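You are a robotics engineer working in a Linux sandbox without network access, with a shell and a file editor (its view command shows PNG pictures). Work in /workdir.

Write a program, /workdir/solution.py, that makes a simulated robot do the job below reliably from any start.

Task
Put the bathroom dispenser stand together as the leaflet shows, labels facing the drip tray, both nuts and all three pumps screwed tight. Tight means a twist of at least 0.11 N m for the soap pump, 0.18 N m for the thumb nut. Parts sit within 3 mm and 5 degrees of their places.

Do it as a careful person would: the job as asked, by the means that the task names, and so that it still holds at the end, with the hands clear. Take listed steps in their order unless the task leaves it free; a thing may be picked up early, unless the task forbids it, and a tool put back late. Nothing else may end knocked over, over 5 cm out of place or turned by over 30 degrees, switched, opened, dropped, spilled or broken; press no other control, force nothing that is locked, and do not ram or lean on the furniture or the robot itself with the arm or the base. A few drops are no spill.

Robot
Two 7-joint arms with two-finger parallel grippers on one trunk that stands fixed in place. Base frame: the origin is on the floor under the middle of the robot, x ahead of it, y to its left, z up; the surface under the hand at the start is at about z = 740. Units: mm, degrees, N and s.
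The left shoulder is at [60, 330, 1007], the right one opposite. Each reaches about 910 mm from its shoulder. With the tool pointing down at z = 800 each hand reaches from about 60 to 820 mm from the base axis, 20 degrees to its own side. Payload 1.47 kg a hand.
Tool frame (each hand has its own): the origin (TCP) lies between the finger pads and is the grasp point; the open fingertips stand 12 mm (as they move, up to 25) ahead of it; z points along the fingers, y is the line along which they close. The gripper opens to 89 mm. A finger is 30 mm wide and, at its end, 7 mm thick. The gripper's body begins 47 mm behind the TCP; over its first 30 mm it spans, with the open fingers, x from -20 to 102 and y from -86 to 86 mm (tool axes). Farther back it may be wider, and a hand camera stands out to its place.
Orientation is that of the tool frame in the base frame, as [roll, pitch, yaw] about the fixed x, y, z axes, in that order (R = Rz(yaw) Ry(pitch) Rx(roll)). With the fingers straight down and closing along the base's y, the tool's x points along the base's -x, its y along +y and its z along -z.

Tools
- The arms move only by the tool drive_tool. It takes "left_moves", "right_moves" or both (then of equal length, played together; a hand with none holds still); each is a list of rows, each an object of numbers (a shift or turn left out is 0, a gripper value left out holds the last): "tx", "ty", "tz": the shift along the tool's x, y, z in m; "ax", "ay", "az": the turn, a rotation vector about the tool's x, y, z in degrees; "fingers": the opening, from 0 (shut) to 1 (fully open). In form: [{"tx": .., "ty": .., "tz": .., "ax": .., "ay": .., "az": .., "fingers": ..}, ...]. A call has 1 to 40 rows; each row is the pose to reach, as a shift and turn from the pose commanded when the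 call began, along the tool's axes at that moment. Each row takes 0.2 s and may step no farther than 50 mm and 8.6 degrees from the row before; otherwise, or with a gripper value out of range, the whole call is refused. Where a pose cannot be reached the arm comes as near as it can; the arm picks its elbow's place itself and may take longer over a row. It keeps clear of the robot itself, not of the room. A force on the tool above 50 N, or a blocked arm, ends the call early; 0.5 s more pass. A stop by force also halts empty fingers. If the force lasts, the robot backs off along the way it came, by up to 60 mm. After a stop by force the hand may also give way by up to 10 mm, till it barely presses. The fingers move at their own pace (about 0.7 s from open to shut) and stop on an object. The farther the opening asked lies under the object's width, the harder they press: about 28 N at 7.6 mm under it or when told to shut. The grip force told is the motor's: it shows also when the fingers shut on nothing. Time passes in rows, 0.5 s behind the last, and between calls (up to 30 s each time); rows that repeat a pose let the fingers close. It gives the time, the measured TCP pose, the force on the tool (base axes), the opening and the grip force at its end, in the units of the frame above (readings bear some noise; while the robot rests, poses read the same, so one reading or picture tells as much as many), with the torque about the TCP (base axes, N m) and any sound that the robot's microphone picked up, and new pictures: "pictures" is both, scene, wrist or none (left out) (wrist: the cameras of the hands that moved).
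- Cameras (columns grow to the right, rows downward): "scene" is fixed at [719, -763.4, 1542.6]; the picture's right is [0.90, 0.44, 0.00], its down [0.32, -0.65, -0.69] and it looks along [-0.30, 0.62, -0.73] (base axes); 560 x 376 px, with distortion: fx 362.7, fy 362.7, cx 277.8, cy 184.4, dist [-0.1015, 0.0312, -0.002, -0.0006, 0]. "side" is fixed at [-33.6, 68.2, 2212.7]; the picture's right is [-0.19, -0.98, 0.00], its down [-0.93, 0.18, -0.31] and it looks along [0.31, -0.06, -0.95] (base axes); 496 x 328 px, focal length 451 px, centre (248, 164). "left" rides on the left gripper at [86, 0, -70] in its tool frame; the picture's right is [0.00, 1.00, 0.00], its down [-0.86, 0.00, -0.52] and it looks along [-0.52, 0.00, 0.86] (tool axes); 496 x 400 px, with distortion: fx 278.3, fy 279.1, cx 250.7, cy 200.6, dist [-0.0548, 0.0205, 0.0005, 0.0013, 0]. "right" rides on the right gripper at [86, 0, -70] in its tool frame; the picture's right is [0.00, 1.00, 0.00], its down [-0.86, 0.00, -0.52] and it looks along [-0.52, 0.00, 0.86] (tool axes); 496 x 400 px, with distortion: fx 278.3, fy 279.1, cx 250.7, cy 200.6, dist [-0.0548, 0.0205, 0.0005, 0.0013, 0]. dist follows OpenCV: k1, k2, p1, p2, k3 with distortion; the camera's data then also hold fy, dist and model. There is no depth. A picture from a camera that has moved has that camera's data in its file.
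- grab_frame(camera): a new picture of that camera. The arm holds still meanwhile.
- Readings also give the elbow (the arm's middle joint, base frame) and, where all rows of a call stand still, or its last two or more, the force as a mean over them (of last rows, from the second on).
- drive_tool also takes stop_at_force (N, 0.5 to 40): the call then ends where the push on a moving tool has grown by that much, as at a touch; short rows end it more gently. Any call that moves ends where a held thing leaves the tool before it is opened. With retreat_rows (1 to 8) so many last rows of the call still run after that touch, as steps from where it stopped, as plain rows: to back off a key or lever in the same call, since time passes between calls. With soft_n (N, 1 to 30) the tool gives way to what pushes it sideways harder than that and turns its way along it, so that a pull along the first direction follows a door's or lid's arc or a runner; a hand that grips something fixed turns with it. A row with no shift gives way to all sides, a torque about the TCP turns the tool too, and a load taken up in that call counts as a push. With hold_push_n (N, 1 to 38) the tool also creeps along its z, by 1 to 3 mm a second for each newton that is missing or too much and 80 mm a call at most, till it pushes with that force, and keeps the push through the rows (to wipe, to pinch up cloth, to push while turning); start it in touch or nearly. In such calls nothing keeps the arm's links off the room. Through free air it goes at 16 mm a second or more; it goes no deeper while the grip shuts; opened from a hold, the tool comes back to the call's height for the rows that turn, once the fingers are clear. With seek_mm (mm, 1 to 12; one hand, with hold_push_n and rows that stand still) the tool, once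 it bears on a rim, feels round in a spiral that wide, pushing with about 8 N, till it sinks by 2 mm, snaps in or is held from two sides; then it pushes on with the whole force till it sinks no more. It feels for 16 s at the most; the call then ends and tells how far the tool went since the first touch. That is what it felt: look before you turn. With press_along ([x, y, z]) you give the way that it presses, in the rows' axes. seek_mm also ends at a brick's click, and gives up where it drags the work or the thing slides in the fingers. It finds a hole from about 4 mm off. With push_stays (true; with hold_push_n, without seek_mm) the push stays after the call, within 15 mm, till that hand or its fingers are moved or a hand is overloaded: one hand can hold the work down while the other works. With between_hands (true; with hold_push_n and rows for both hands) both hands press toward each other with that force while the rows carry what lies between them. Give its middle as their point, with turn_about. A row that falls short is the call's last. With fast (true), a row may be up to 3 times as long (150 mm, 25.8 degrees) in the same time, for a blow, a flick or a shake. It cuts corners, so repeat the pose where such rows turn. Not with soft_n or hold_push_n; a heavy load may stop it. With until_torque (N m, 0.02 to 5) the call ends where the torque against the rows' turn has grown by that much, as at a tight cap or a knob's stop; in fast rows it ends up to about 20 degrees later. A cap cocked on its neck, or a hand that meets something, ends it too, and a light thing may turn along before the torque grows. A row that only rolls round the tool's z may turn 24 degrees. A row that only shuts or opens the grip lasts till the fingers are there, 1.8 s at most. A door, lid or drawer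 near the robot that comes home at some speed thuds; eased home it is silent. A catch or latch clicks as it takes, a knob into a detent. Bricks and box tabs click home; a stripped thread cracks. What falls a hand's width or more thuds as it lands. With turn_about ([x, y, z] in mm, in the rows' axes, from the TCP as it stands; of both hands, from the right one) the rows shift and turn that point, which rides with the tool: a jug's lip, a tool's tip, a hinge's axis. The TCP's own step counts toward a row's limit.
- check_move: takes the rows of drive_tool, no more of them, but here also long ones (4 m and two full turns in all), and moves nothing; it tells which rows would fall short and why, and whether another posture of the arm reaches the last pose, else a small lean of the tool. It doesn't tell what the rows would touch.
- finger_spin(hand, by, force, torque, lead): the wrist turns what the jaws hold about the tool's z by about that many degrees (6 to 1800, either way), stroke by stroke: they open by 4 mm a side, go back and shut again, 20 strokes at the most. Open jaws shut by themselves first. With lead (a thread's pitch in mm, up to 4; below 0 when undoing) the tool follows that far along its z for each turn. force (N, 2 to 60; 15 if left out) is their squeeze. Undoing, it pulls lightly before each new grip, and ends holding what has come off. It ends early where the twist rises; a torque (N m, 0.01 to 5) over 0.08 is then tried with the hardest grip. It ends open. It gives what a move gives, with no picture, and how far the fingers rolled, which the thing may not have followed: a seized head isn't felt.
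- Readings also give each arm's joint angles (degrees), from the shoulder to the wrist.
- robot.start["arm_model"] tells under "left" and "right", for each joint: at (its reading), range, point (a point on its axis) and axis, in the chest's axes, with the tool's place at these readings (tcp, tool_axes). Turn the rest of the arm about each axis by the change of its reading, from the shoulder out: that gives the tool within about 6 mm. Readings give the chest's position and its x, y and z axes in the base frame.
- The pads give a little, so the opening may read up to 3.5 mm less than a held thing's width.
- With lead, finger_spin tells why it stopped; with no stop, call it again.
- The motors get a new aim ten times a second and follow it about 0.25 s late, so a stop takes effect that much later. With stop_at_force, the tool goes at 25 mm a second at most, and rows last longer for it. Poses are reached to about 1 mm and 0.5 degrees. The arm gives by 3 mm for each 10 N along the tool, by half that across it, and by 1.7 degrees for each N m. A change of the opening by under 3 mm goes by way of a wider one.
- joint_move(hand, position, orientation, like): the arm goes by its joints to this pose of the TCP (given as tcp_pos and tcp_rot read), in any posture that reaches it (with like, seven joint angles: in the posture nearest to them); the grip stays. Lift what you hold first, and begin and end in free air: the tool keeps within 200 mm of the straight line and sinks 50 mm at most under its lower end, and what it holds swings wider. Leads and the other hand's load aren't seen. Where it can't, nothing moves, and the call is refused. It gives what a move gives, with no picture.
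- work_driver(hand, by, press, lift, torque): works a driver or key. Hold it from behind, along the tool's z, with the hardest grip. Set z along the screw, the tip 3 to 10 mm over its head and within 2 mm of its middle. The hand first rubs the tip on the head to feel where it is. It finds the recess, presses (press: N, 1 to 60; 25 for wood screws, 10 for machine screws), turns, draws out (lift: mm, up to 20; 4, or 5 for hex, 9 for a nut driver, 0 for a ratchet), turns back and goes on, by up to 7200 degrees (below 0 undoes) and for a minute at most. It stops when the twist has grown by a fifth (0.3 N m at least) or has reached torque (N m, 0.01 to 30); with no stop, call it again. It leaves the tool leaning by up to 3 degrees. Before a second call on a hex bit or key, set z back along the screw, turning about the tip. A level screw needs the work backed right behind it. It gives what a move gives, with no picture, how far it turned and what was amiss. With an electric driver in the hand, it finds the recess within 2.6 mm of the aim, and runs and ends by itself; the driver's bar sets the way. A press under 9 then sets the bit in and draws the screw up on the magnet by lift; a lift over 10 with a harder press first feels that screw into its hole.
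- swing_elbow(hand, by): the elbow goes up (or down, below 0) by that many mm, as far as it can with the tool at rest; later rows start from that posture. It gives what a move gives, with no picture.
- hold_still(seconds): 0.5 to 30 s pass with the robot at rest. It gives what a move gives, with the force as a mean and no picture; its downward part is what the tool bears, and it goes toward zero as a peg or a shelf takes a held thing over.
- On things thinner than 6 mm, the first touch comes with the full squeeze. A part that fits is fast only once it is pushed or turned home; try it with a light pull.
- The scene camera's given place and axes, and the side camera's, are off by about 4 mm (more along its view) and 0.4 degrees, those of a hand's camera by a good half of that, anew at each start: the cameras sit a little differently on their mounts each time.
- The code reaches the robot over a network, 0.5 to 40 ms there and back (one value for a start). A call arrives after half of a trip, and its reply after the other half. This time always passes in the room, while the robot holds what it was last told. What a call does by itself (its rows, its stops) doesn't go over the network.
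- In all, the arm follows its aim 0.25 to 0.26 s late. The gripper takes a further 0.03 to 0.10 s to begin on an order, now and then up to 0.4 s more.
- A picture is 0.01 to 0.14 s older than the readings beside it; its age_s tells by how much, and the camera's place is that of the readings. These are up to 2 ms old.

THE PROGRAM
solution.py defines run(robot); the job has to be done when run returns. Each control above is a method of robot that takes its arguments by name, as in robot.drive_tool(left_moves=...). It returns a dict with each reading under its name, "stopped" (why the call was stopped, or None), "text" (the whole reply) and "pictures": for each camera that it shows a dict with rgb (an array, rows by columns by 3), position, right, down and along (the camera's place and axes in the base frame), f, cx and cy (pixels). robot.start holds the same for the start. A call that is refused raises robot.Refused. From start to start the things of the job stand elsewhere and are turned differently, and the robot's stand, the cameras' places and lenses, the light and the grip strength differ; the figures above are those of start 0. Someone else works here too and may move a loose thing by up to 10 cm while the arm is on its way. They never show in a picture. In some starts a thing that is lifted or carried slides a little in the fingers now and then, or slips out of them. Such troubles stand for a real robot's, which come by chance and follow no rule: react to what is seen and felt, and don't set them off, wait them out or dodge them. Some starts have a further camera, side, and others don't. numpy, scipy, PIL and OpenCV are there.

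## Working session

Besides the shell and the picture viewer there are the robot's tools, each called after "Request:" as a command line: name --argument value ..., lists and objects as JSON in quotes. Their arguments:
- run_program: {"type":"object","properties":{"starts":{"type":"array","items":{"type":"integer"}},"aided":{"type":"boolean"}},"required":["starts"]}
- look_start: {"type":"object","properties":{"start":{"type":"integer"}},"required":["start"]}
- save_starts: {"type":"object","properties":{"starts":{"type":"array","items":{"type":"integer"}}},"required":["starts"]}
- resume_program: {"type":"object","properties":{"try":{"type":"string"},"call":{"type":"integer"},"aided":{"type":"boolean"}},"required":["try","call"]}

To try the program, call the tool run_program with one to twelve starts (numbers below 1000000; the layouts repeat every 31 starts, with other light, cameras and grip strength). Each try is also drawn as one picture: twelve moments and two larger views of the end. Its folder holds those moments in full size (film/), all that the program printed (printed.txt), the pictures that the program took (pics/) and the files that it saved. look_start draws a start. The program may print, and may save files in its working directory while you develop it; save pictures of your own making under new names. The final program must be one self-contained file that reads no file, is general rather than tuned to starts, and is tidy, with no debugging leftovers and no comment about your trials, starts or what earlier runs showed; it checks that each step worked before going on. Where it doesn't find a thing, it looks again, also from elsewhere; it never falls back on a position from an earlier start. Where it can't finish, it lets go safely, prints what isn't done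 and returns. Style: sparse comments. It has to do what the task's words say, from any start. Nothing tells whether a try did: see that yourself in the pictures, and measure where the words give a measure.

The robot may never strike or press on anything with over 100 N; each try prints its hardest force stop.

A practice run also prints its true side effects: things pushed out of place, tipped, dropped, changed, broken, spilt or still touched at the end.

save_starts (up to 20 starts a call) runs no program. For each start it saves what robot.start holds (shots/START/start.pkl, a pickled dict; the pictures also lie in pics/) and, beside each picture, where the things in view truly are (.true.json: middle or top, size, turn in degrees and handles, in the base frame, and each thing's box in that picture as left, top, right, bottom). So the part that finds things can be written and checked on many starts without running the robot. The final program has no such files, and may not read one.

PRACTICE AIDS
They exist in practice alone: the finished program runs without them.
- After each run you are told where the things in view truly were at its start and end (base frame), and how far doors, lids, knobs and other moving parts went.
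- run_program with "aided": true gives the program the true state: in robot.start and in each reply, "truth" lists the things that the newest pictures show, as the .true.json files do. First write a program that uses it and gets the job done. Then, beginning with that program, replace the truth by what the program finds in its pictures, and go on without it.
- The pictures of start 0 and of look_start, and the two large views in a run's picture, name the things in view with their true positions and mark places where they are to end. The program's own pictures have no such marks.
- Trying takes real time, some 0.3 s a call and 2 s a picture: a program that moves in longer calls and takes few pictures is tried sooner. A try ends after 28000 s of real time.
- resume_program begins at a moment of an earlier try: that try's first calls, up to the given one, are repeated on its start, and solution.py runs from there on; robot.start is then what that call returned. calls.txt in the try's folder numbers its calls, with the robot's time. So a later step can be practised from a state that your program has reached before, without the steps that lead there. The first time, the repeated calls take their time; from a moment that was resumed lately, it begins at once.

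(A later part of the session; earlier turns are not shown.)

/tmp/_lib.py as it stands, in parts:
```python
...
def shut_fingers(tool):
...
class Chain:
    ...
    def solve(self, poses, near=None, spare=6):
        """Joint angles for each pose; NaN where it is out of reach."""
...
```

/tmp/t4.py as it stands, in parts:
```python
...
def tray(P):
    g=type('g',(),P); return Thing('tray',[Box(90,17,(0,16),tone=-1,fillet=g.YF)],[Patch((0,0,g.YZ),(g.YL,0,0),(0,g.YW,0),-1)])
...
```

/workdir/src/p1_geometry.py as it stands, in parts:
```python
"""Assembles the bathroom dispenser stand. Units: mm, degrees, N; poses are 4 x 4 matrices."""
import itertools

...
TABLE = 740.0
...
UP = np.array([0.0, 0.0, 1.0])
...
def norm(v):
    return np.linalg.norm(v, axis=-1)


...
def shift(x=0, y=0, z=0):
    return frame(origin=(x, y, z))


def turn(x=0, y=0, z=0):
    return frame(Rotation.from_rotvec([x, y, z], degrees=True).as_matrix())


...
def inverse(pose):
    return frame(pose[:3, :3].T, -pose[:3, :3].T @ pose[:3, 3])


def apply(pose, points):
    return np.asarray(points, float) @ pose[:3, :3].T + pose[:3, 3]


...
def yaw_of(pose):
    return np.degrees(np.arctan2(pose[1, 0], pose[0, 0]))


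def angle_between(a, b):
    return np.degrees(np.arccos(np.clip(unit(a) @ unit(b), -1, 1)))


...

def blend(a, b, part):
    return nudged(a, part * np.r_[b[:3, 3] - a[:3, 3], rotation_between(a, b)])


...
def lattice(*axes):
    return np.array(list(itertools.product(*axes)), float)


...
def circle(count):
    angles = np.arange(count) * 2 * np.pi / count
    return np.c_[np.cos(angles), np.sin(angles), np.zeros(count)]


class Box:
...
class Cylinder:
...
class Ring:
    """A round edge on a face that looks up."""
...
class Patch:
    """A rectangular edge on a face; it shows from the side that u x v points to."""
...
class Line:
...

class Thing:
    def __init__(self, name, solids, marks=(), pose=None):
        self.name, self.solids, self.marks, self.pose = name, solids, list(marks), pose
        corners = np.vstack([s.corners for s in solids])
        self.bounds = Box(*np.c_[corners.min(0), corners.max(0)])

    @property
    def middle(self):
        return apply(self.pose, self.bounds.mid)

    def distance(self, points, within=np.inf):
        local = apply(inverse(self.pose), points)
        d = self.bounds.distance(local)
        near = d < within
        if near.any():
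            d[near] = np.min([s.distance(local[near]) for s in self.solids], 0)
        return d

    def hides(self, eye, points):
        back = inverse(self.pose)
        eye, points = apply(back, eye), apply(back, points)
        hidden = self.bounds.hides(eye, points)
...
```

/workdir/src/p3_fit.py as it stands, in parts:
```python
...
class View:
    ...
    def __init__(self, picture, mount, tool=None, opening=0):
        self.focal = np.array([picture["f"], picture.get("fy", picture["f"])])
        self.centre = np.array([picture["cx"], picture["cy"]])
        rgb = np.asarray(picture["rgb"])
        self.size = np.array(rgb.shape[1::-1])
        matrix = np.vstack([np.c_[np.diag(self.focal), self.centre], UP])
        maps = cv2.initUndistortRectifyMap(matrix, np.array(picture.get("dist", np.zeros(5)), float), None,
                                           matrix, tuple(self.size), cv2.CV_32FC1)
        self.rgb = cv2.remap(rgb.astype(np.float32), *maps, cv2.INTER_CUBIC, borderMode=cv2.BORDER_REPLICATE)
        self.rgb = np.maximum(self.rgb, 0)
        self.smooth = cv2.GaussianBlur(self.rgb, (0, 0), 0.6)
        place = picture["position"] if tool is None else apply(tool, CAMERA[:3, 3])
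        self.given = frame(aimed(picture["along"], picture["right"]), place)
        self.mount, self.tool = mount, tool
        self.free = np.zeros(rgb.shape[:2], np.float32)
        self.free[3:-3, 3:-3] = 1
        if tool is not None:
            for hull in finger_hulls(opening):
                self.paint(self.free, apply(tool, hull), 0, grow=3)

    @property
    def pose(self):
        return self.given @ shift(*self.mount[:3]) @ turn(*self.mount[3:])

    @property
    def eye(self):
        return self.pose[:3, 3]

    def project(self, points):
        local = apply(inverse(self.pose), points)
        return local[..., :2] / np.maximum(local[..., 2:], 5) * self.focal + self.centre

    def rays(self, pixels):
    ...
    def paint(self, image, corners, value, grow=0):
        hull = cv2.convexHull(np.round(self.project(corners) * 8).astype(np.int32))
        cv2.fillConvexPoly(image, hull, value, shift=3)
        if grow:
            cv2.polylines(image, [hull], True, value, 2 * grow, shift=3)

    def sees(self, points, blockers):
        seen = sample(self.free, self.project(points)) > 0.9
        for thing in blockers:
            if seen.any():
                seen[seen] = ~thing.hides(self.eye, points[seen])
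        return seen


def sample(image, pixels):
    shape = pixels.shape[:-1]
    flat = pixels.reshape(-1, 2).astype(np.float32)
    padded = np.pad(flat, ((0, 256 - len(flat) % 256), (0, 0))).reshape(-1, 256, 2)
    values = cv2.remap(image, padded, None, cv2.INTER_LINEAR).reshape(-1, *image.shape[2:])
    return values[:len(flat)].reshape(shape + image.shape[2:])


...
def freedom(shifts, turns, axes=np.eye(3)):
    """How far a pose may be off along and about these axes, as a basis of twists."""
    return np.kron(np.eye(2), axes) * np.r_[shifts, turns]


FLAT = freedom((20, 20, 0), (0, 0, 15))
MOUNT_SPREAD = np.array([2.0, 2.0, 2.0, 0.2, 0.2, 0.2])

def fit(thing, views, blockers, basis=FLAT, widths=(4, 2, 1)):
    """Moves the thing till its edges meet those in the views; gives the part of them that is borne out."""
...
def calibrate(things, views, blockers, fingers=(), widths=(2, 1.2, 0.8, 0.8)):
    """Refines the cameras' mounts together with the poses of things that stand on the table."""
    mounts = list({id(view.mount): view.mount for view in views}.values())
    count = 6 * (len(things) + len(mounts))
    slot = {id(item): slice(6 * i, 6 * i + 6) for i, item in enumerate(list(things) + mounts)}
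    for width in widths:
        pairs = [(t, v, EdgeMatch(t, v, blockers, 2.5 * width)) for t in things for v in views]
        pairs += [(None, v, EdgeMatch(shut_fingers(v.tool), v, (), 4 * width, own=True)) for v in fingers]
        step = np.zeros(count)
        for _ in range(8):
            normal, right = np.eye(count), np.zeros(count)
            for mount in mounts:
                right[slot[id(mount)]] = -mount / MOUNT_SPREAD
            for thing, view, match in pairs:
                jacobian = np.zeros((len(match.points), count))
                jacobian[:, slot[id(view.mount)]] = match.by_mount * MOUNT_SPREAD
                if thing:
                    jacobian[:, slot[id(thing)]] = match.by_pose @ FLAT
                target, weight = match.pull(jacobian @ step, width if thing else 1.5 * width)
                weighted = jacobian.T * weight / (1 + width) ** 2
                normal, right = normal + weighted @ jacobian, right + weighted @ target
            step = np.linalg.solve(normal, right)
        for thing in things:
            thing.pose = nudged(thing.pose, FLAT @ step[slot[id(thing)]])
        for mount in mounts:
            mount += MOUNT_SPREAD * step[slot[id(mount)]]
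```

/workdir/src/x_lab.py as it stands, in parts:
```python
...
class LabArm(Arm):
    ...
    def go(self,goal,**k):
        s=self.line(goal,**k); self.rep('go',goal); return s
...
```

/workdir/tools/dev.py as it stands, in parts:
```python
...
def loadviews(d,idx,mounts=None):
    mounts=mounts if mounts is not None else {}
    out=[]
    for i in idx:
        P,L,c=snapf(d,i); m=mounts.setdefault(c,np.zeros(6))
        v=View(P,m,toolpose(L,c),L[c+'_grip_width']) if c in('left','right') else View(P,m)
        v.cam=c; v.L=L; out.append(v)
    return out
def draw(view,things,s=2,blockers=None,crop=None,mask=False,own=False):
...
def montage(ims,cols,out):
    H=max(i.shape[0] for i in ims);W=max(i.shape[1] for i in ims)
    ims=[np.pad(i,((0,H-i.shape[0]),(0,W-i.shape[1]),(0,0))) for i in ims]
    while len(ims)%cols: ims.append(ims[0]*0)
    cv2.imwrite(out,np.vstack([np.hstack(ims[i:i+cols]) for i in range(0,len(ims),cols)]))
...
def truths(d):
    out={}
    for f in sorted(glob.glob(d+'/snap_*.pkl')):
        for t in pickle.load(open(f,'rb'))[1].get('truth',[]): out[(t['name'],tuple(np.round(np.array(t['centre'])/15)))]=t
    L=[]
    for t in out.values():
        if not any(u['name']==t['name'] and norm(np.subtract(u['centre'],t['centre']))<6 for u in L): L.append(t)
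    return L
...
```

```bash
cd /workdir; python3 - <<'EOF'
s=open('src/p1_geometry.py').read()
a=s.index('class Thing:'); b=s.index('    @property\n    def middle')
s=s[:a]+'''class Thing:
    """Solids give its bulk, marks its further edges, rests the ways in which it can lie on a table.

    Probes are pairs of a shade and the points that show it; holds are where fingers can take it.
    """
    name, colour, solids, marks, probes, holds = "", None, [], [], [], []
    rests, period, loose = [np.eye(4)], 180, True

    def __init__(self, pose=None):
        self.pose, self.views, self.fitted = pose, [], False
        corners = np.vstack([s.corners for s in self.solids])
        self.bounds = Box(*np.c_[corners.min(0), corners.max(0)])

'''+s[b:]
s=s.replace('''def blend(a, b, part):''','''def ramp(values, low, high):
    return np.clip((values - low) / (high - low), 0, 1)


def blend(a, b, part):''')
open('src/p1_geometry.py','w').write(s.rstrip()+'\n')
EOF
cat > src/p2_parts.py <<'EOF'


# ---------------------------------------------------------------- the things
# Each stands on its own z = 0. On the stand, x runs from the first bottle to the last
# and -y points to the tray. A bottle's label and a pump's spout also look along -y.
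# A hold is: a point between the pads, the way they close, the width, and how far past it the tips may go.

PLATE, ROW, TRAY_ROW, POST_TOP, STUD_TOP, BOTTLE_TOP, BAR_TOP = 12.0, 22.0, -31.0, 108.0, 126.0, 117.0, 6.0
SOCKETS, POSTS = (-70.0, 0.0, 70.0), (-126.0, 126.0)


class Stand(Thing):
    name, colour, period, loose = "stand", "steel", 360, False
    solids = ([Box(142, 55, (0, PLATE), fillet=4.5), Box(95, (TRAY_ROW - 21, TRAY_ROW + 21), (PLATE, 15), edges=False)]
              + [Box((x - 26.5, x + 26.5), (ROW - 26.5, ROW + 26.5), (PLATE, 33), edges=False) for x in SOCKETS]
              + [Cylinder(6.9, (PLATE, POST_TOP), x, ROW) for x in POSTS]
              + [Cylinder(3.1, (POST_TOP, STUD_TOP), x, ROW) for x in POSTS])
    marks = ([Patch((0, TRAY_ROW, 14), (93.2, 0, 0), (0, 19.4, 0))]
             + [Patch((x, ROW, 33.2), (24.7, 0, 0), (0, 24.7, 0)) for x in SOCKETS])
    probes = [("steel", lattice((-95, -45, -25, 25, 45, 95), (5, 22, 39), (30,))),
              ("steel", lattice(SOCKETS, (ROW - 25, ROW + 25), (30,))),
              ("steel", np.r_[lattice((-120, -60, 0, 60, 120), (-53,), (10,)), lattice((-141, 141), (-30, 30), (10,))]),
              ("plain", np.r_[lattice((-120, 120), (-25,), (10,)), lattice((-155, 155), (-30,), (0,)),
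                              lattice((-100, -30, 30, 100), (-70, 72), (0,))])]


class Bottle(Thing):
    period, rests = 90, [np.eye(4), shift(0, 50, 21.6) @ turn(x=90)]
    solids = [Box(21.6, 21.6, (0, 94.7), fillet=3), Cylinder(10.7, (94.7, BOTTLE_TOP))]
    marks = [Ring(7.6, BOTTLE_TOP, tone=-1)]
    holds = [((0, 0, z), way, 43.5, (14, 6)) for z in (70, 50) for way in ((1, 0, 0), (0, 1, 0))]

    def __init__(self, name, colour):
        super().__init__()
        self.name, self.colour, self.label_found = name, colour, False
        self.probes = [(colour, 16 * circle(8) + 90 * UP), ("tinted", np.r_[12 * circle(4) + 15 * UP, [45 * UP]])]


class Bar(Thing):
    name, colour, rests = "lock bar", "brass", [shift(z=14), np.eye(4)]
    solids = [Box(140, 19, (0, BAR_TOP), fillet=0.1)]
    marks = [Ring(12.2, BAR_TOP, x) for x in SOCKETS] + [Ring(4.3, BAR_TOP, x) for x in POSTS]
    probes = [("brass", lattice((-135, -105, -35, 35, 105, 135), (-14, 14), (5,)))]
    holds = [((x, 0, 3), (0, 1, 0), 38, (4, 1.5)) for x in (0, -35, 35)]


class Tray(Thing):
    name, colour = "drip tray", "dark"
    solids = [Box(90, 17, (0, 16), tone=-1, fillet=5)]
    marks = [Patch((0, 0, 16), (88, 0, 0), (0, 14.5, 0), -1)]
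    probes = [("dark", lattice(np.linspace(-84, 84, 8), (-12, 12), (10,)))]
    holds = [((x, 0, 13), (0, 1, 0), 34, (4.5, 2.5)) for x in (0, -25, 25, -50, 50)]


class Nut(Thing):
    name, colour, period = "thumb nut", "dark", 1
    solids = [Cylinder(13, (3.7, 17.4)), Cylinder(7, (0, 3.7), edges=False)]
    probes = [("dark", 9 * circle(8) + 15 * UP), ("light", 22 * circle(8) + 10 * UP)]
    holds = [((0, 0, 10.5), way, 26.3, (7.5, 3)) for way in circle(24)[:12]]


class Pump(Thing):
    name, colour, period = "soap pump", "dark", 360
    rests = ([shift(z=z) @ turn(x=tilt) @ shift(z=-70) for z, tilt in ((15.5, 102), (16, 90), (18, 76), (28, 102))]
             + [turn(x=15), shift(z=100) @ turn(x=180)])
    solids = [Cylinder(15.7, (62.2, 78), tone=-1), Cylinder(11.4, (87, 100.2), tone=-1),
              Cylinder(4, (78, 87), edges=False), Cylinder(2.2, (0.6, 62.2), tone=1),
              Box(3.1, (-34, -9), (93.2, 99.4), tone=-1, fillet=2.9)]
    probes = [("dark", np.r_[11 * circle(4) + 70 * UP, 6 * circle(4) + 93 * UP]),
              ("tube", lattice((0,), (0,), (6, 14, 22, 30, 38, 46)))]
    holds = [((0, 0, z), way, width, depths) for way in circle(24)[:12]
             for z, width, depths in ((70, 31.6, (9, 4)), (93.5, 22.8, (5,)), (45, 4.4, (6,)), (15, 4.4, (6,)))]


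class Holder(Thing):
    name, colour, loose = "pump holder", "wood", False
    solids = [Box(115, 35, (0, 12)), Box(115, 22, (62, 78)), Box((-115, -103), 22, (12, 62)), Box((103, 115), 22, (12, 62))]
    marks = [Ring(3, 78, x, tone=-1) for x in (-75, 0, 75)]
    probes = [("wood", lattice(np.linspace(-110, 110, 5), (-17, 17), (75,))),
              ("wood", lattice((-105, 0, 105), (-28, 28), (10,)))]


class Rest(Thing):
    name, colour, loose = "bar rest", "wood", False
    solids = [Box(96, 30, (0, 14), edges=False)]


class Leaflet(Thing):
    name, colour, loose, period = "leaflet", "white", False, 360
    rests = [shift(z=5) @ turn(x=60)]
    solids = [Box(210, (-4, 297), (-150, 0), edges=False)]
    marks = [Patch((0, 148.5, 0), (210, 0, 0), (0, 148.5, 0), 1)]
    probes = [("white", lattice(np.linspace(-195, 195, 8), (12, 35), (0,))),
              ("white", lattice((-200, 200), (80, 140, 200, 280), (0,))),
              ("plain", lattice(np.linspace(-195, 195, 8), (-14,), (12,)))]


def finger_reach(opening):
    """How far the fingertips stand ahead of the TCP."""
    return np.sqrt(55 ** 2 - (opening / 2 - 9) ** 2) - 30


def finger_hulls(opening):
    tip, y = finger_reach(opening), opening / 2
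    hulls = [lattice((-16, 15), (y - 0.5, y + 6.5), (tip - 45, tip - 0.5)),
             lattice((-9, 9), (y, y + 13), (tip - 45, tip - 12)),
             np.vstack([lattice((-17, 17), (y, y + 19), (tip - 38, tip - 52)),
                        lattice((-17, 17), (8, 54 + 0.38 * opening), (-45,))])]
    return [hull * [1, side, 1] for hull in hulls for side in (-1, 1)]


class ShutFingers(Thing):
    solids = [Box(1, 1, 1, edges=False)]
    marks = [line for s in (-1, 1) for line in (
        Line((15, 2 * s, 22.8), (15, 5.4 * s, 22.8), UP, -1), Line((15, 6.1 * s, 22), (15, 6.1 * s, 12), (0, s, 0), -1),
        Line((8.6, 8 * s, 11.8), (8.6, 12 * s, 11.8), UP, -1),
        Line((8.6, 12.8 * s, 11), (8.6, 12.8 * s, -3), (0, s, 0), -1))]
EOF
python3 - <<'EOF'
s=open('/workdir/src/p3_fit.py').read()
s=s.replace('shut_fingers(v.tool)','ShutFingers(v.tool)')
s=s.replace('''    def sees(self, points, blockers):''','''    @functools.cached_property
    def tones(self):
        """Logarithms of the colours, with the table's as zero."""
        pixels = self.project(lattice(np.arange(460, 950, 8), np.arange(-500, 500, 8), (TABLE,)))
        pixels = pixels[sample(self.free, pixels) > 0.5]
        logs = np.log(self.smooth + 2)
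        return logs - np.median(sample(logs, pixels) if len(pixels) > 200 else logs.reshape(-1, 3), 0)

    @functools.cached_property
    def shades(self):
        red, green, blue = np.moveaxis(self.tones, -1, 0)
        light, chroma = self.tones.mean(-1), np.hypot(red - green, green - blue)
        hue, vivid = np.degrees(np.arctan2(green - blue, red - green)), ramp(chroma, 0.12, 0.22)
        dark = ramp(light, -0.35, -0.65) * ramp(chroma, 0.35, 0.22)
        sharp = cv2.GaussianBlur(np.abs(light - cv2.GaussianBlur(light, (0, 0), 2)), (0, 0), 1.5)
        ridge = light - cv2.morphologyEx(light, cv2.MORPH_OPEN, cv2.getStructuringElement(cv2.MORPH_ELLIPSE, (11, 11)))
        grey = 1 - cv2.dilate(np.maximum(vivid, cv2.blur(ramp(light, -0.8, -1.1), (5, 5))), np.ones((5, 5)))
        shades = {name: vivid * ramp(np.abs(hue - middle), width + 5, width - 3) for name, middle, width in
                  (("green", 140, 30), ("brown", 30, 19), ("wood", 53, 10), ("brass", 76, 13))}
        shades.update(dark=dark, light=1 - dark, white=ramp(light, 0.05, 0.25) * (1 - vivid),
                      tinted=ramp(green - blue, -0.02, 0.035), steel=ramp(sharp, 0.015, 0.06) * grey,
                      plain=ramp(sharp, 0.05, 0.015) * (1 - vivid) * ramp(np.abs(light), 0.6, 0.25),
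                      tube=cv2.dilate(ramp(ridge, 0.08, 0.3) * ramp(light, -0.35, 0.05), np.ones((2, 2))))
        return shades

    def sees(self, points, blockers):''')
s+='''

def shade_support(thing, views, blockers):
    """How well the views show the thing's shades where it is thought to be."""
    others, result = [b for b in blockers if b is not thing], 1.0
    for shade, points in thing.probes:
        points = apply(thing.pose, points)
        values = np.concatenate([sample(v.shades[shade], v.project(points))[v.sees(points, others)] for v in views])
        result *= (values.sum() + 0.3) / (len(values) + 1)
    return result ** (1 / len(thing.probes))


def likely_poses(thing, views, known, region, count):
    """The resting poses within the region that best meet the thing's probes."""
    step = 3 if thing.bounds.half.max() < 60 else 5
    margin = int(norm(thing.bounds.half) / step) * 2 + 12
    xs, ys = (np.arange(low - margin * step, high + margin * step, step) for low, high in region)
    grid = np.stack(np.meshgrid(xs, ys, 0, indexing="ij"), -1)[:, :, 0]
    usable = [view.free.copy() for view in views]
    for view, mask in zip(views, usable):
        for other in known:
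            if other.colour in (thing.colour, "white") or (other.colour, thing.colour) == ("wood", "brown"):
                for solid in other.solids:
                    view.paint(mask, apply(other.pose, solid.corners), 0, grow=1)

    @functools.cache
    def layer(shade, level):
        total, weight = 0, 0.4
        for view, mask in zip(views, usable):
            pixels = view.project(grid + (TABLE + 5 * level) * UP).astype(np.float32)
            seen = cv2.remap(mask if shade == thing.colour else view.free, pixels, None, cv2.INTER_NEAREST)
            total = total + seen * cv2.remap(view.shades[shade], pixels, None, cv2.INTER_LINEAR)
            weight = weight + seen
        return total / weight

    def strip(image, i, j):
        return image[margin + i:len(xs) - margin + i, margin + j:len(ys) - margin + j]

    poses, best, which = [], 0, 0
    for rest in thing.rests:
        period = thing.period if rest[2, 2] > 0.99 else 360
        for yaw in np.arange(0, period, 15 if isinstance(thing, Bottle) else 5):
            poses.append(turn(z=yaw) @ rest)
            score = 1
            for shade, points in thing.probes:
                cells = np.round(apply(poses[-1], points) / [step, step, 5]).astype(int).tolist()
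                score = score * sum(strip(layer(shade, k), i, j) for i, j, k in cells) / len(cells)
            best, which = np.maximum(best, score), np.where(score > best, len(poses) - 1, which)
    peaks = np.argwhere((best == ndimage.maximum_filter(best, 7)) & (best > 0.25 ** len(thing.probes)))
    peaks = sorted(map(tuple, peaks), key=lambda cell: -best[cell])[:count]
    return [shift(*(strip(grid, 0, 0)[cell] + TABLE * UP)) @ poses[which[cell]] for cell in peaks]


def settle(thing, views, blockers, widths=(6, 3, 1.5, 1)):
    """Fits the thing from where it roughly is; gives how well edges and shades bear the result out."""
    def best_of(variants, basis):
        results = []
        for variant in variants:
            thing.pose = variant
            results.append((fit(thing, views, blockers, basis, widths), thing.pose))
        support, thing.pose = max(results, key=lambda result: result[0])
        return support

    start = thing.pose
    if isinstance(thing, Pump):
        spouts = [start @ turn(z=roll) for roll in range(0, 360, 15)]
        tips = np.array([apply(pose, lattice((0,), (-22, -28, -32), (95,))) for pose in spouts])
        dark = sum(sample(view.shades["dark"] * view.free, view.project(tips)).sum(1) for view in views)
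        dark = dark * (tips[..., 2].min(1) > TABLE - 6)
        dark = dark * (dark >= ndimage.maximum_filter1d(dark, 5, mode="wrap"))
        support = best_of([spouts[i] for i in np.argsort(-dark)[:2]], TUMBLED)
    elif isinstance(thing, Bottle) and start[2, 2] > 0.9:
        support = best_of([start @ turn(z=yaw) for yaw in (0, 30, -30)], FLAT)
    elif isinstance(thing, Stand):
        support = best_of([start, start @ turn(z=180)], FLAT)
    else:
        support = best_of([start], FLAT)
    return support * np.sqrt(shade_support(thing, views, blockers))


def search(thing, views, known, region, count=4):
    """Puts the thing where the views show it best; gives how sure that is."""
    results = [(0, None)]
    for pose in likely_poses(thing, views, known, region, count):
        thing.pose = pose
        showing = [view for view in views if view.sees(thing.corners, ()).any()]
        if showing:
            score = settle(thing, showing, known)
            if all(other.distance(thing.middle[None])[0] > -2 for other in known):
                results.append((score, thing.pose))
    score, thing.pose = max(results, key=lambda result: result[0])
    return score
'''
s=s.replace('''MOUNT_SPREAD =''','''TUMBLED = freedom((10, 10, 6), (10, 10, 10))
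MOUNT_SPREAD =''')
open('/workdir/src/p3_fit.py','w').write(s)
s=open('/workdir/src/p1_geometry.py').read()
s=s.replace('import itertools','import functools\nimport itertools')
s=s.replace('''    def distance(self, points, within=np.inf):''','''    @property
    def corners(self):
        return apply(self.pose, np.vstack([s.corners for s in self.solids]))

    def distance(self, points, within=np.inf):''')
open('/workdir/src/p1_geometry.py','w').write(s)
EOF
cat > tools/det.py <<'EOF'
exec(open('/workdir/tools/dev.py').read())
NAMES={'stand':'dispenser stand','green':'shampoo bottle','white':'conditioner bottle','brown':'body wash bottle'}
def err(t,T):
    n=NAMES.get(t.name,t.name); c=[u for u in T if u['name']==n]
    if t.pose is None: return 'none'
    if not c: return '?'
    m=t.middle if n!='leaflet' else apply(t.pose@inverse(t.rests[0]),[0,94,133])
    u=min(c,key=lambda u:norm(m-u['centre'])); e=norm(m-u['centre'])
    a=0 if n in('soap pump','thumb nut') else abs((yaw_of(t.pose)-u['yaw']+t.period/2)%t.period-t.period/2)
    if n=='soap pump': a=abs(angle_between(t.pose[:3,2],UP)-u['tilt'])
    return ('' if e<(5 if n!='leaflet' else 14) and a<5 else '!!')+f'{e:.0f}/{a:.0f}'
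REG=((230,1000),(-700,700))
for d in sys.argv[1:]:
    V=loadviews(d,range(8)); T=truths(d); known=[]; t0=time.time(); out=[]
    for t in [Leaflet(),Holder(),Bar(),Tray(),Stand(),Bottle('green','green'),Bottle('brown','brown'),Bottle('white','white'),None,Pump(),Pump(),Pump(),Nut(),Nut(),Pump(),Nut()]:
        if t is None: calibrate([k for k in known[1:]],V,known,V[::4]); continue
        t1=time.time(); s=search(t,V,known,REG)
        out.append(f'{t.name.split()[-1][:5]} {s:.2f} {err(t,T)}'+(f' [{time.time()-t1:.0f}s]' if time.time()-t1>5 else ''))
        if s>.3: known.append(t)
    print(d[-2:],f'{time.time()-t0:.0f}s',' | '.join(out),flush=True)
EOF
python3 tools/det.py runs/018_start1 runs/018_start2
```

```text
t1 55s leafl 0.00 none | holde 0.46 2/0 | bar 0.43 !!74/1 | tray 0.61 1/0 | stand 0.46 1/1 | green 0.59 4/3 | brown 0.63 4/0 | white 0.42 !!359/31 | pump 0.71 1/1 [8s] | pump 0.68 2/1 [8s] | pump 0.63 2/1 [9s] | nut 0.72 1/0 | nut 0.69 1/0 | pump 0.51 !!2/11 [8s] | nut 0.18 !!495/0
t2 45s leafl 0.70 2/0 | holde 0.56 2/0 | bar 0.62 4/0 | tray 0.67 5/0 | stand 0.43 3/1 [5s] | green 0.60 !!3/6 | brown 0.71 4/1 | white 0.05 !!566/42 | pump 0.73 2/1 [5s] | pump 0.67 !!12/2 [6s] | pump 0.62 !!18/1 [6s] | nut 0.76 1/0 | nut 0.68 0/0 | pump 0.35 !!46/7 [6s] | nut 0.26 !!706/0
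```

```bash
cd /workdir; cat > /tmp/v4.py <<'EOF'
exec(open('/workdir/tools/dev.py').read())
ims=[]
for s,i in((1,5),(2,5),(2,1),(18,5)):
    v=loadviews(f'runs/018_start{s}',[i])[0]
    ims.append(draw(v,[],.66))
    for n in('brass','white','tinted','steel','tube'): 
        im=cv2.cvtColor(cv2.resize((v.shades[n]*255).astype(np.uint8),None,fx=.66,fy=.66,interpolation=cv2.INTER_AREA),cv2.COLOR_GRAY2BGR); cv2.putText(im,n,(5,20),0,.6,(0,0,255),2); ims.append(im)
montage(ims,6,'view/a.png')
EOF
python3 /tmp/v4.py
```

```text
(no output)
```

View /workdir/view/a.png

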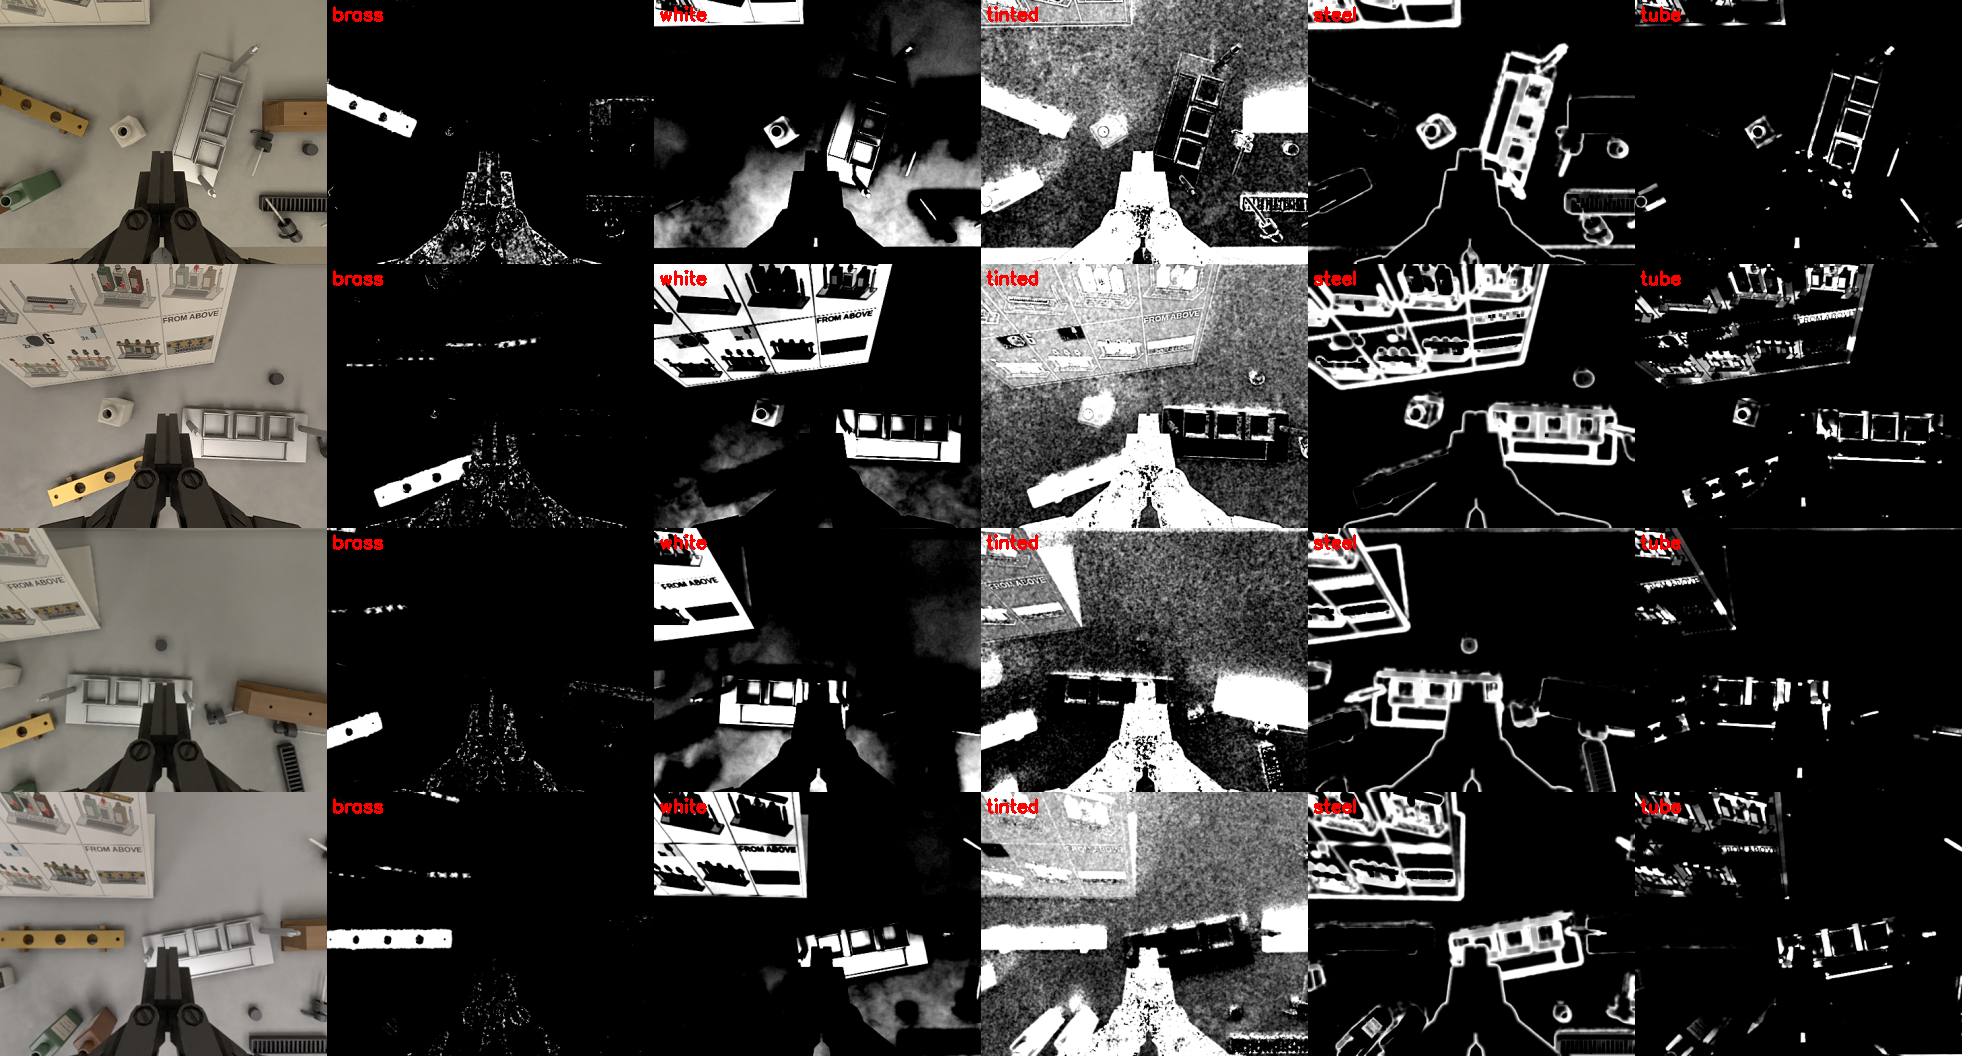

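```bash
cd /workdir; python3 - <<'EOF'
s=open('/workdir/src/p3_fit.py').read()
a=s.index('        pixels = self.project(lattice(np.arange(460'); b=s.index('    @functools.cached_property\n    def shades')
s=s[:a]+'''        def terms(pixels):
            u, v = np.moveaxis(pixels / self.size * 2 - 1, -1, 0)
            return np.stack([1 + 0 * u, u, v, u * u, u * v, v * v], -1)

        logs = np.log(self.smooth + 2)
        pixels = self.project(lattice(np.arange(self.table_from, 1000, 6), np.arange(-550, 550, 6), (TABLE,)))
        pixels = pixels[sample(self.free, pixels) > 0.5]
        if len(pixels) < 300:
            return logs - np.median(logs, (0, 1))
        values, basis = sample(logs, pixels), terms(pixels)
        light = np.vstack([np.median(values, 0), np.zeros((5, 3))])
        for width in (0.2, 0.12, 0.08):
            miss = values - basis @ light
            weighted = basis.T * np.exp(-(miss.mean(1) / width) ** 2 - (np.ptp(miss, axis=1) / 0.05) ** 2)
            stiff = np.diag([1e-6] + [0.004 * len(pixels)] * 5)
            light = np.linalg.solve(weighted @ basis + stiff, weighted @ values)
        return logs - terms(np.dstack(np.meshgrid(*map(np.arange, self.size)))) @ light

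'''+s[b:]
s=s.replace('''        self.mount, self.tool = mount, tool
''','''        self.mount, self.tool, self.table_from = mount, tool, 420
''')
s=s.replace('''        red, green, blue = np.moveaxis(self.tones, -1, 0)
        light, chroma = self.tones.mean(-1), np.hypot(red - green, green - blue)''','''        red, green, blue = np.moveaxis(self.tones.astype(np.float32), -1, 0)
        light, chroma = (red + green + blue) / 3, np.hypot(red - green, green - blue)''')
s=s.replace('tinted=ramp(green - blue, -0.02, 0.035),','cream=ramp(cv2.blur(red - blue, (3, 3)), 0.01, 0.05) * (1 - vivid),\n                     ')
s=s.replace('total, weight = 0, 0.4','total, weight = 0.1, 0.3')
s=s.replace('ramp(ridge, 0.08, 0.3)','ramp(ridge, 0.06, 0.22)')
s=s.replace('''            if all(other.distance(thing.middle[None])[0] > -2 for other in known):''','''            core = apply(thing.pose, [solid.mid for solid in thing.solids])
            if all(other.distance(core).min() > -1 for other in known):''')
s=s.replace('region, count=4','region, count=5')
open('/workdir/src/p3_fit.py','w').write(s)
s=open('/workdir/src/p2_parts.py').read()
s=s.replace('''        self.probes = [(colour, 16 * circle(8) + 90 * UP), ("tinted", np.r_[12 * circle(4) + 15 * UP, [45 * UP]])]''','''        self.probes = [(colour, 16 * circle(8) + 90 * UP), (colour, np.r_[14 * circle(4) + 12 * UP, 14 * circle(4) + 50 * UP])]
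        if colour == "cream":
            self.probes.append(("white", 15 * circle(8) + 92 * UP))''')
s=s.replace('''(-14, 14), (5,)))]''','''(-14, 14), (5,))),
              ("plain", lattice((-152, 152), (-12, 12), (0,)))]''')
open('/workdir/src/p2_parts.py','w').write(s)
s=open('/workdir/tools/det.py').read()
s=s.replace("Bottle('white','white')","Bottle('white','cream')").replace("s=search(t,V,known,REG)","s=search(t,V+(loadviews(d,[8]) if t.name=='leaflet' else []),known,REG)").replace('(230,1000)','(230,1050)')
open('/workdir/tools/det.py','w').write(s)
EOF
(python3 tools/det.py runs/018_start{1,2,4,8,10,12} > /tmp/o1 2>&1 & python3 tools/det.py runs/018_start{15,18,20,22,25,30} > /tmp/o2 2>&1; wait); cat /tmp/o1 /tmp/o2 | sed 's/ \[[0-9]*s\]//g'
```

```text
t1 67s leafl 0.74 2/0 | holde 0.46 2/0 | bar 0.67 4/0 | tray 0.61 1/0 | stand 0.46 1/1 | green 0.58 4/3 | brown 0.56 4/1 | white 0.47 2/0 | pump 0.72 1/1 | pump 0.68 2/1 | pump 0.64 2/1 | nut 0.73 1/0 | nut 0.70 1/0 | pump 0.00 none | nut 0.24 !!430/0
t2 46s leafl 0.24 !!640/8 | holde 0.57 2/0 | bar 0.58 4/0 | tray 0.67 5/0 | stand 0.43 3/1 | green 0.59 !!3/6 | brown 0.70 4/0 | white 0.59 4/0 | pump 0.70 2/0 | pump 0.74 1/1 | pump 0.29 !!897/73 | nut 0.75 0/0 | nut 0.71 0/0 | pump 0.29 !!897/73 | nut 0.31 !!312/0
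t4 57s leafl 0.47 4/0 | holde 0.54 2/0 | bar 0.66 4/0 | tray 0.49 3/0 | stand 0.50 4/0 | green 0.67 3/1 | brown 0.63 4/1 | white 0.51 3/1 | pump 0.79 2/1 | pump 0.76 1/1 | pump 0.74 2/1 | nut 0.77 0/0 | nut 0.76 0/0 | pump 0.10 !!633/88 | nut 0.28 !!359/0
t8 58s leafl 0.66 2/0 | holde 0.34 1/0 | bar 0.73 2/0 | tray 0.46 !!6/0 | stand 0.43 2/1 | green 0.36 1/0 | brown 0.62 2/1 | white 0.51 2/2 | pump 0.69 2/1 | pump 0.64 !!8/2 | pump 0.00 none | nut 0.76 2/0 | nut 0.70 1/0 | pump 0.00 none | nut 0.22 !!661/0
10 52s leafl 0.71 5/0 | holde 0.41 2/1 | bar 0.68 4/0 | tray 0.69 4/0 | stand 0.51 1/0 | green 0.50 4/1 | brown 0.42 2/1 | white 0.44 3/2 | pump 0.76 2/0 | pump 0.71 1/1 | pump 0.31 !!362/74 | nut 0.75 1/0 | nut 0.74 1/0 | pump 0.29 !!952/79 | nut 0.30 !!866/0
12 53s leafl 0.63 1/0 | holde 0.52 2/0 | bar 0.76 2/0 | tray 0.61 1/0 | stand 0.51 2/0 | green 0.63 2/1 | brown 0.58 2/0 | white 0.64 2/0 | pump 0.77 1/0 | pump 0.68 !!14/0 | pump 0.68 1/0 | nut 0.77 1/0 | nut 0.76 1/0 | pump 0.21 !!706/89 | nut 0.24 !!546/0
15 60s leafl 0.20 !!638/3 | holde 0.50 5/0 | bar 0.64 2/0 | tray 0.44 !!14/0 | stand 0.45 3/0 | green 0.58 2/3 | brown 0.69 1/1 | white 0.53 1/0 | pump 0.75 2/1 | pump 0.73 !!14/0 | pump 0.72 1/1 | nut 0.75 2/0 | nut 0.75 1/0 | pump 0.29 !!744/0 | nut 0.00 none
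18 48s leafl 0.66 3/0 | holde 0.43 1/0 | bar 0.66 2/0 | tray 0.59 3/0 | stand 0.57 2/0 | green 0.56 3/0 | brown 0.53 3/1 | white 0.52 2/0 | pump 0.70 1/0 | pump 0.70 2/1 | pump 0.69 2/1 | nut 0.75 1/0 | nut 0.25 !!542/0 | pump 0.15 !!32/87 | nut 0.25 !!542/0
20 52s leafl 0.60 2/0 | holde 0.63 2/0 | bar 0.55 2/0 | tray 0.72 2/1 | stand 0.55 2/0 | green 0.49 3/2 | brown 0.42 1/0 | white 0.48 2/0 | pump 0.74 1/0 | pump 0.73 2/0 | pump 0.32 !!289/75 | nut 0.77 1/0 | nut 0.76 1/0 | pump 0.20 !!928/70 | nut 0.35 !!347/0
22 59s leafl 0.61 0/0 | holde 0.57 2/0 | bar 0.68 3/0 | tray 0.64 3/0 | stand 0.55 3/0 | green 0.55 3/0 | brown 0.61 2/1 | white 0.56 2/2 | pump 0.78 1/1 | pump 0.72 1/1 | pump 0.66 !!5/8 | nut 0.80 1/0 | nut 0.72 1/0 | pump 0.26 !!1036/20 | nut 0.33 !!989/0
25 59s leafl 0.75 2/0 | holde 0.47 0/0 | bar 0.81 1/0 | tray 0.53 1/0 | stand 0.58 1/0 | green 0.67 1/1 | brown 0.69 1/0 | white 0.56 1/0 | pump 0.67 !!10/2 | pump 0.61 !!18/0 | pump 0.59 1/1 | nut 0.70 1/0 | nut 0.70 1/0 | pump 0.24 !!906/9 | nut 0.25 !!402/0
30 53s leafl 0.71 3/0 | holde 0.53 2/1 | bar 0.75 3/0 | tray 0.62 2/0 | stand 0.57 2/0 | green 0.58 2/0 | brown 0.59 3/1 | white 0.59 3/2 | pump 0.70 2/1 | pump 0.69 2/1 | pump 0.67 2/0 | nut 0.75 1/0 | nut 0.70 2/0 | pump 0.23 !!345/75 | nut 0.22 !!289/0
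```

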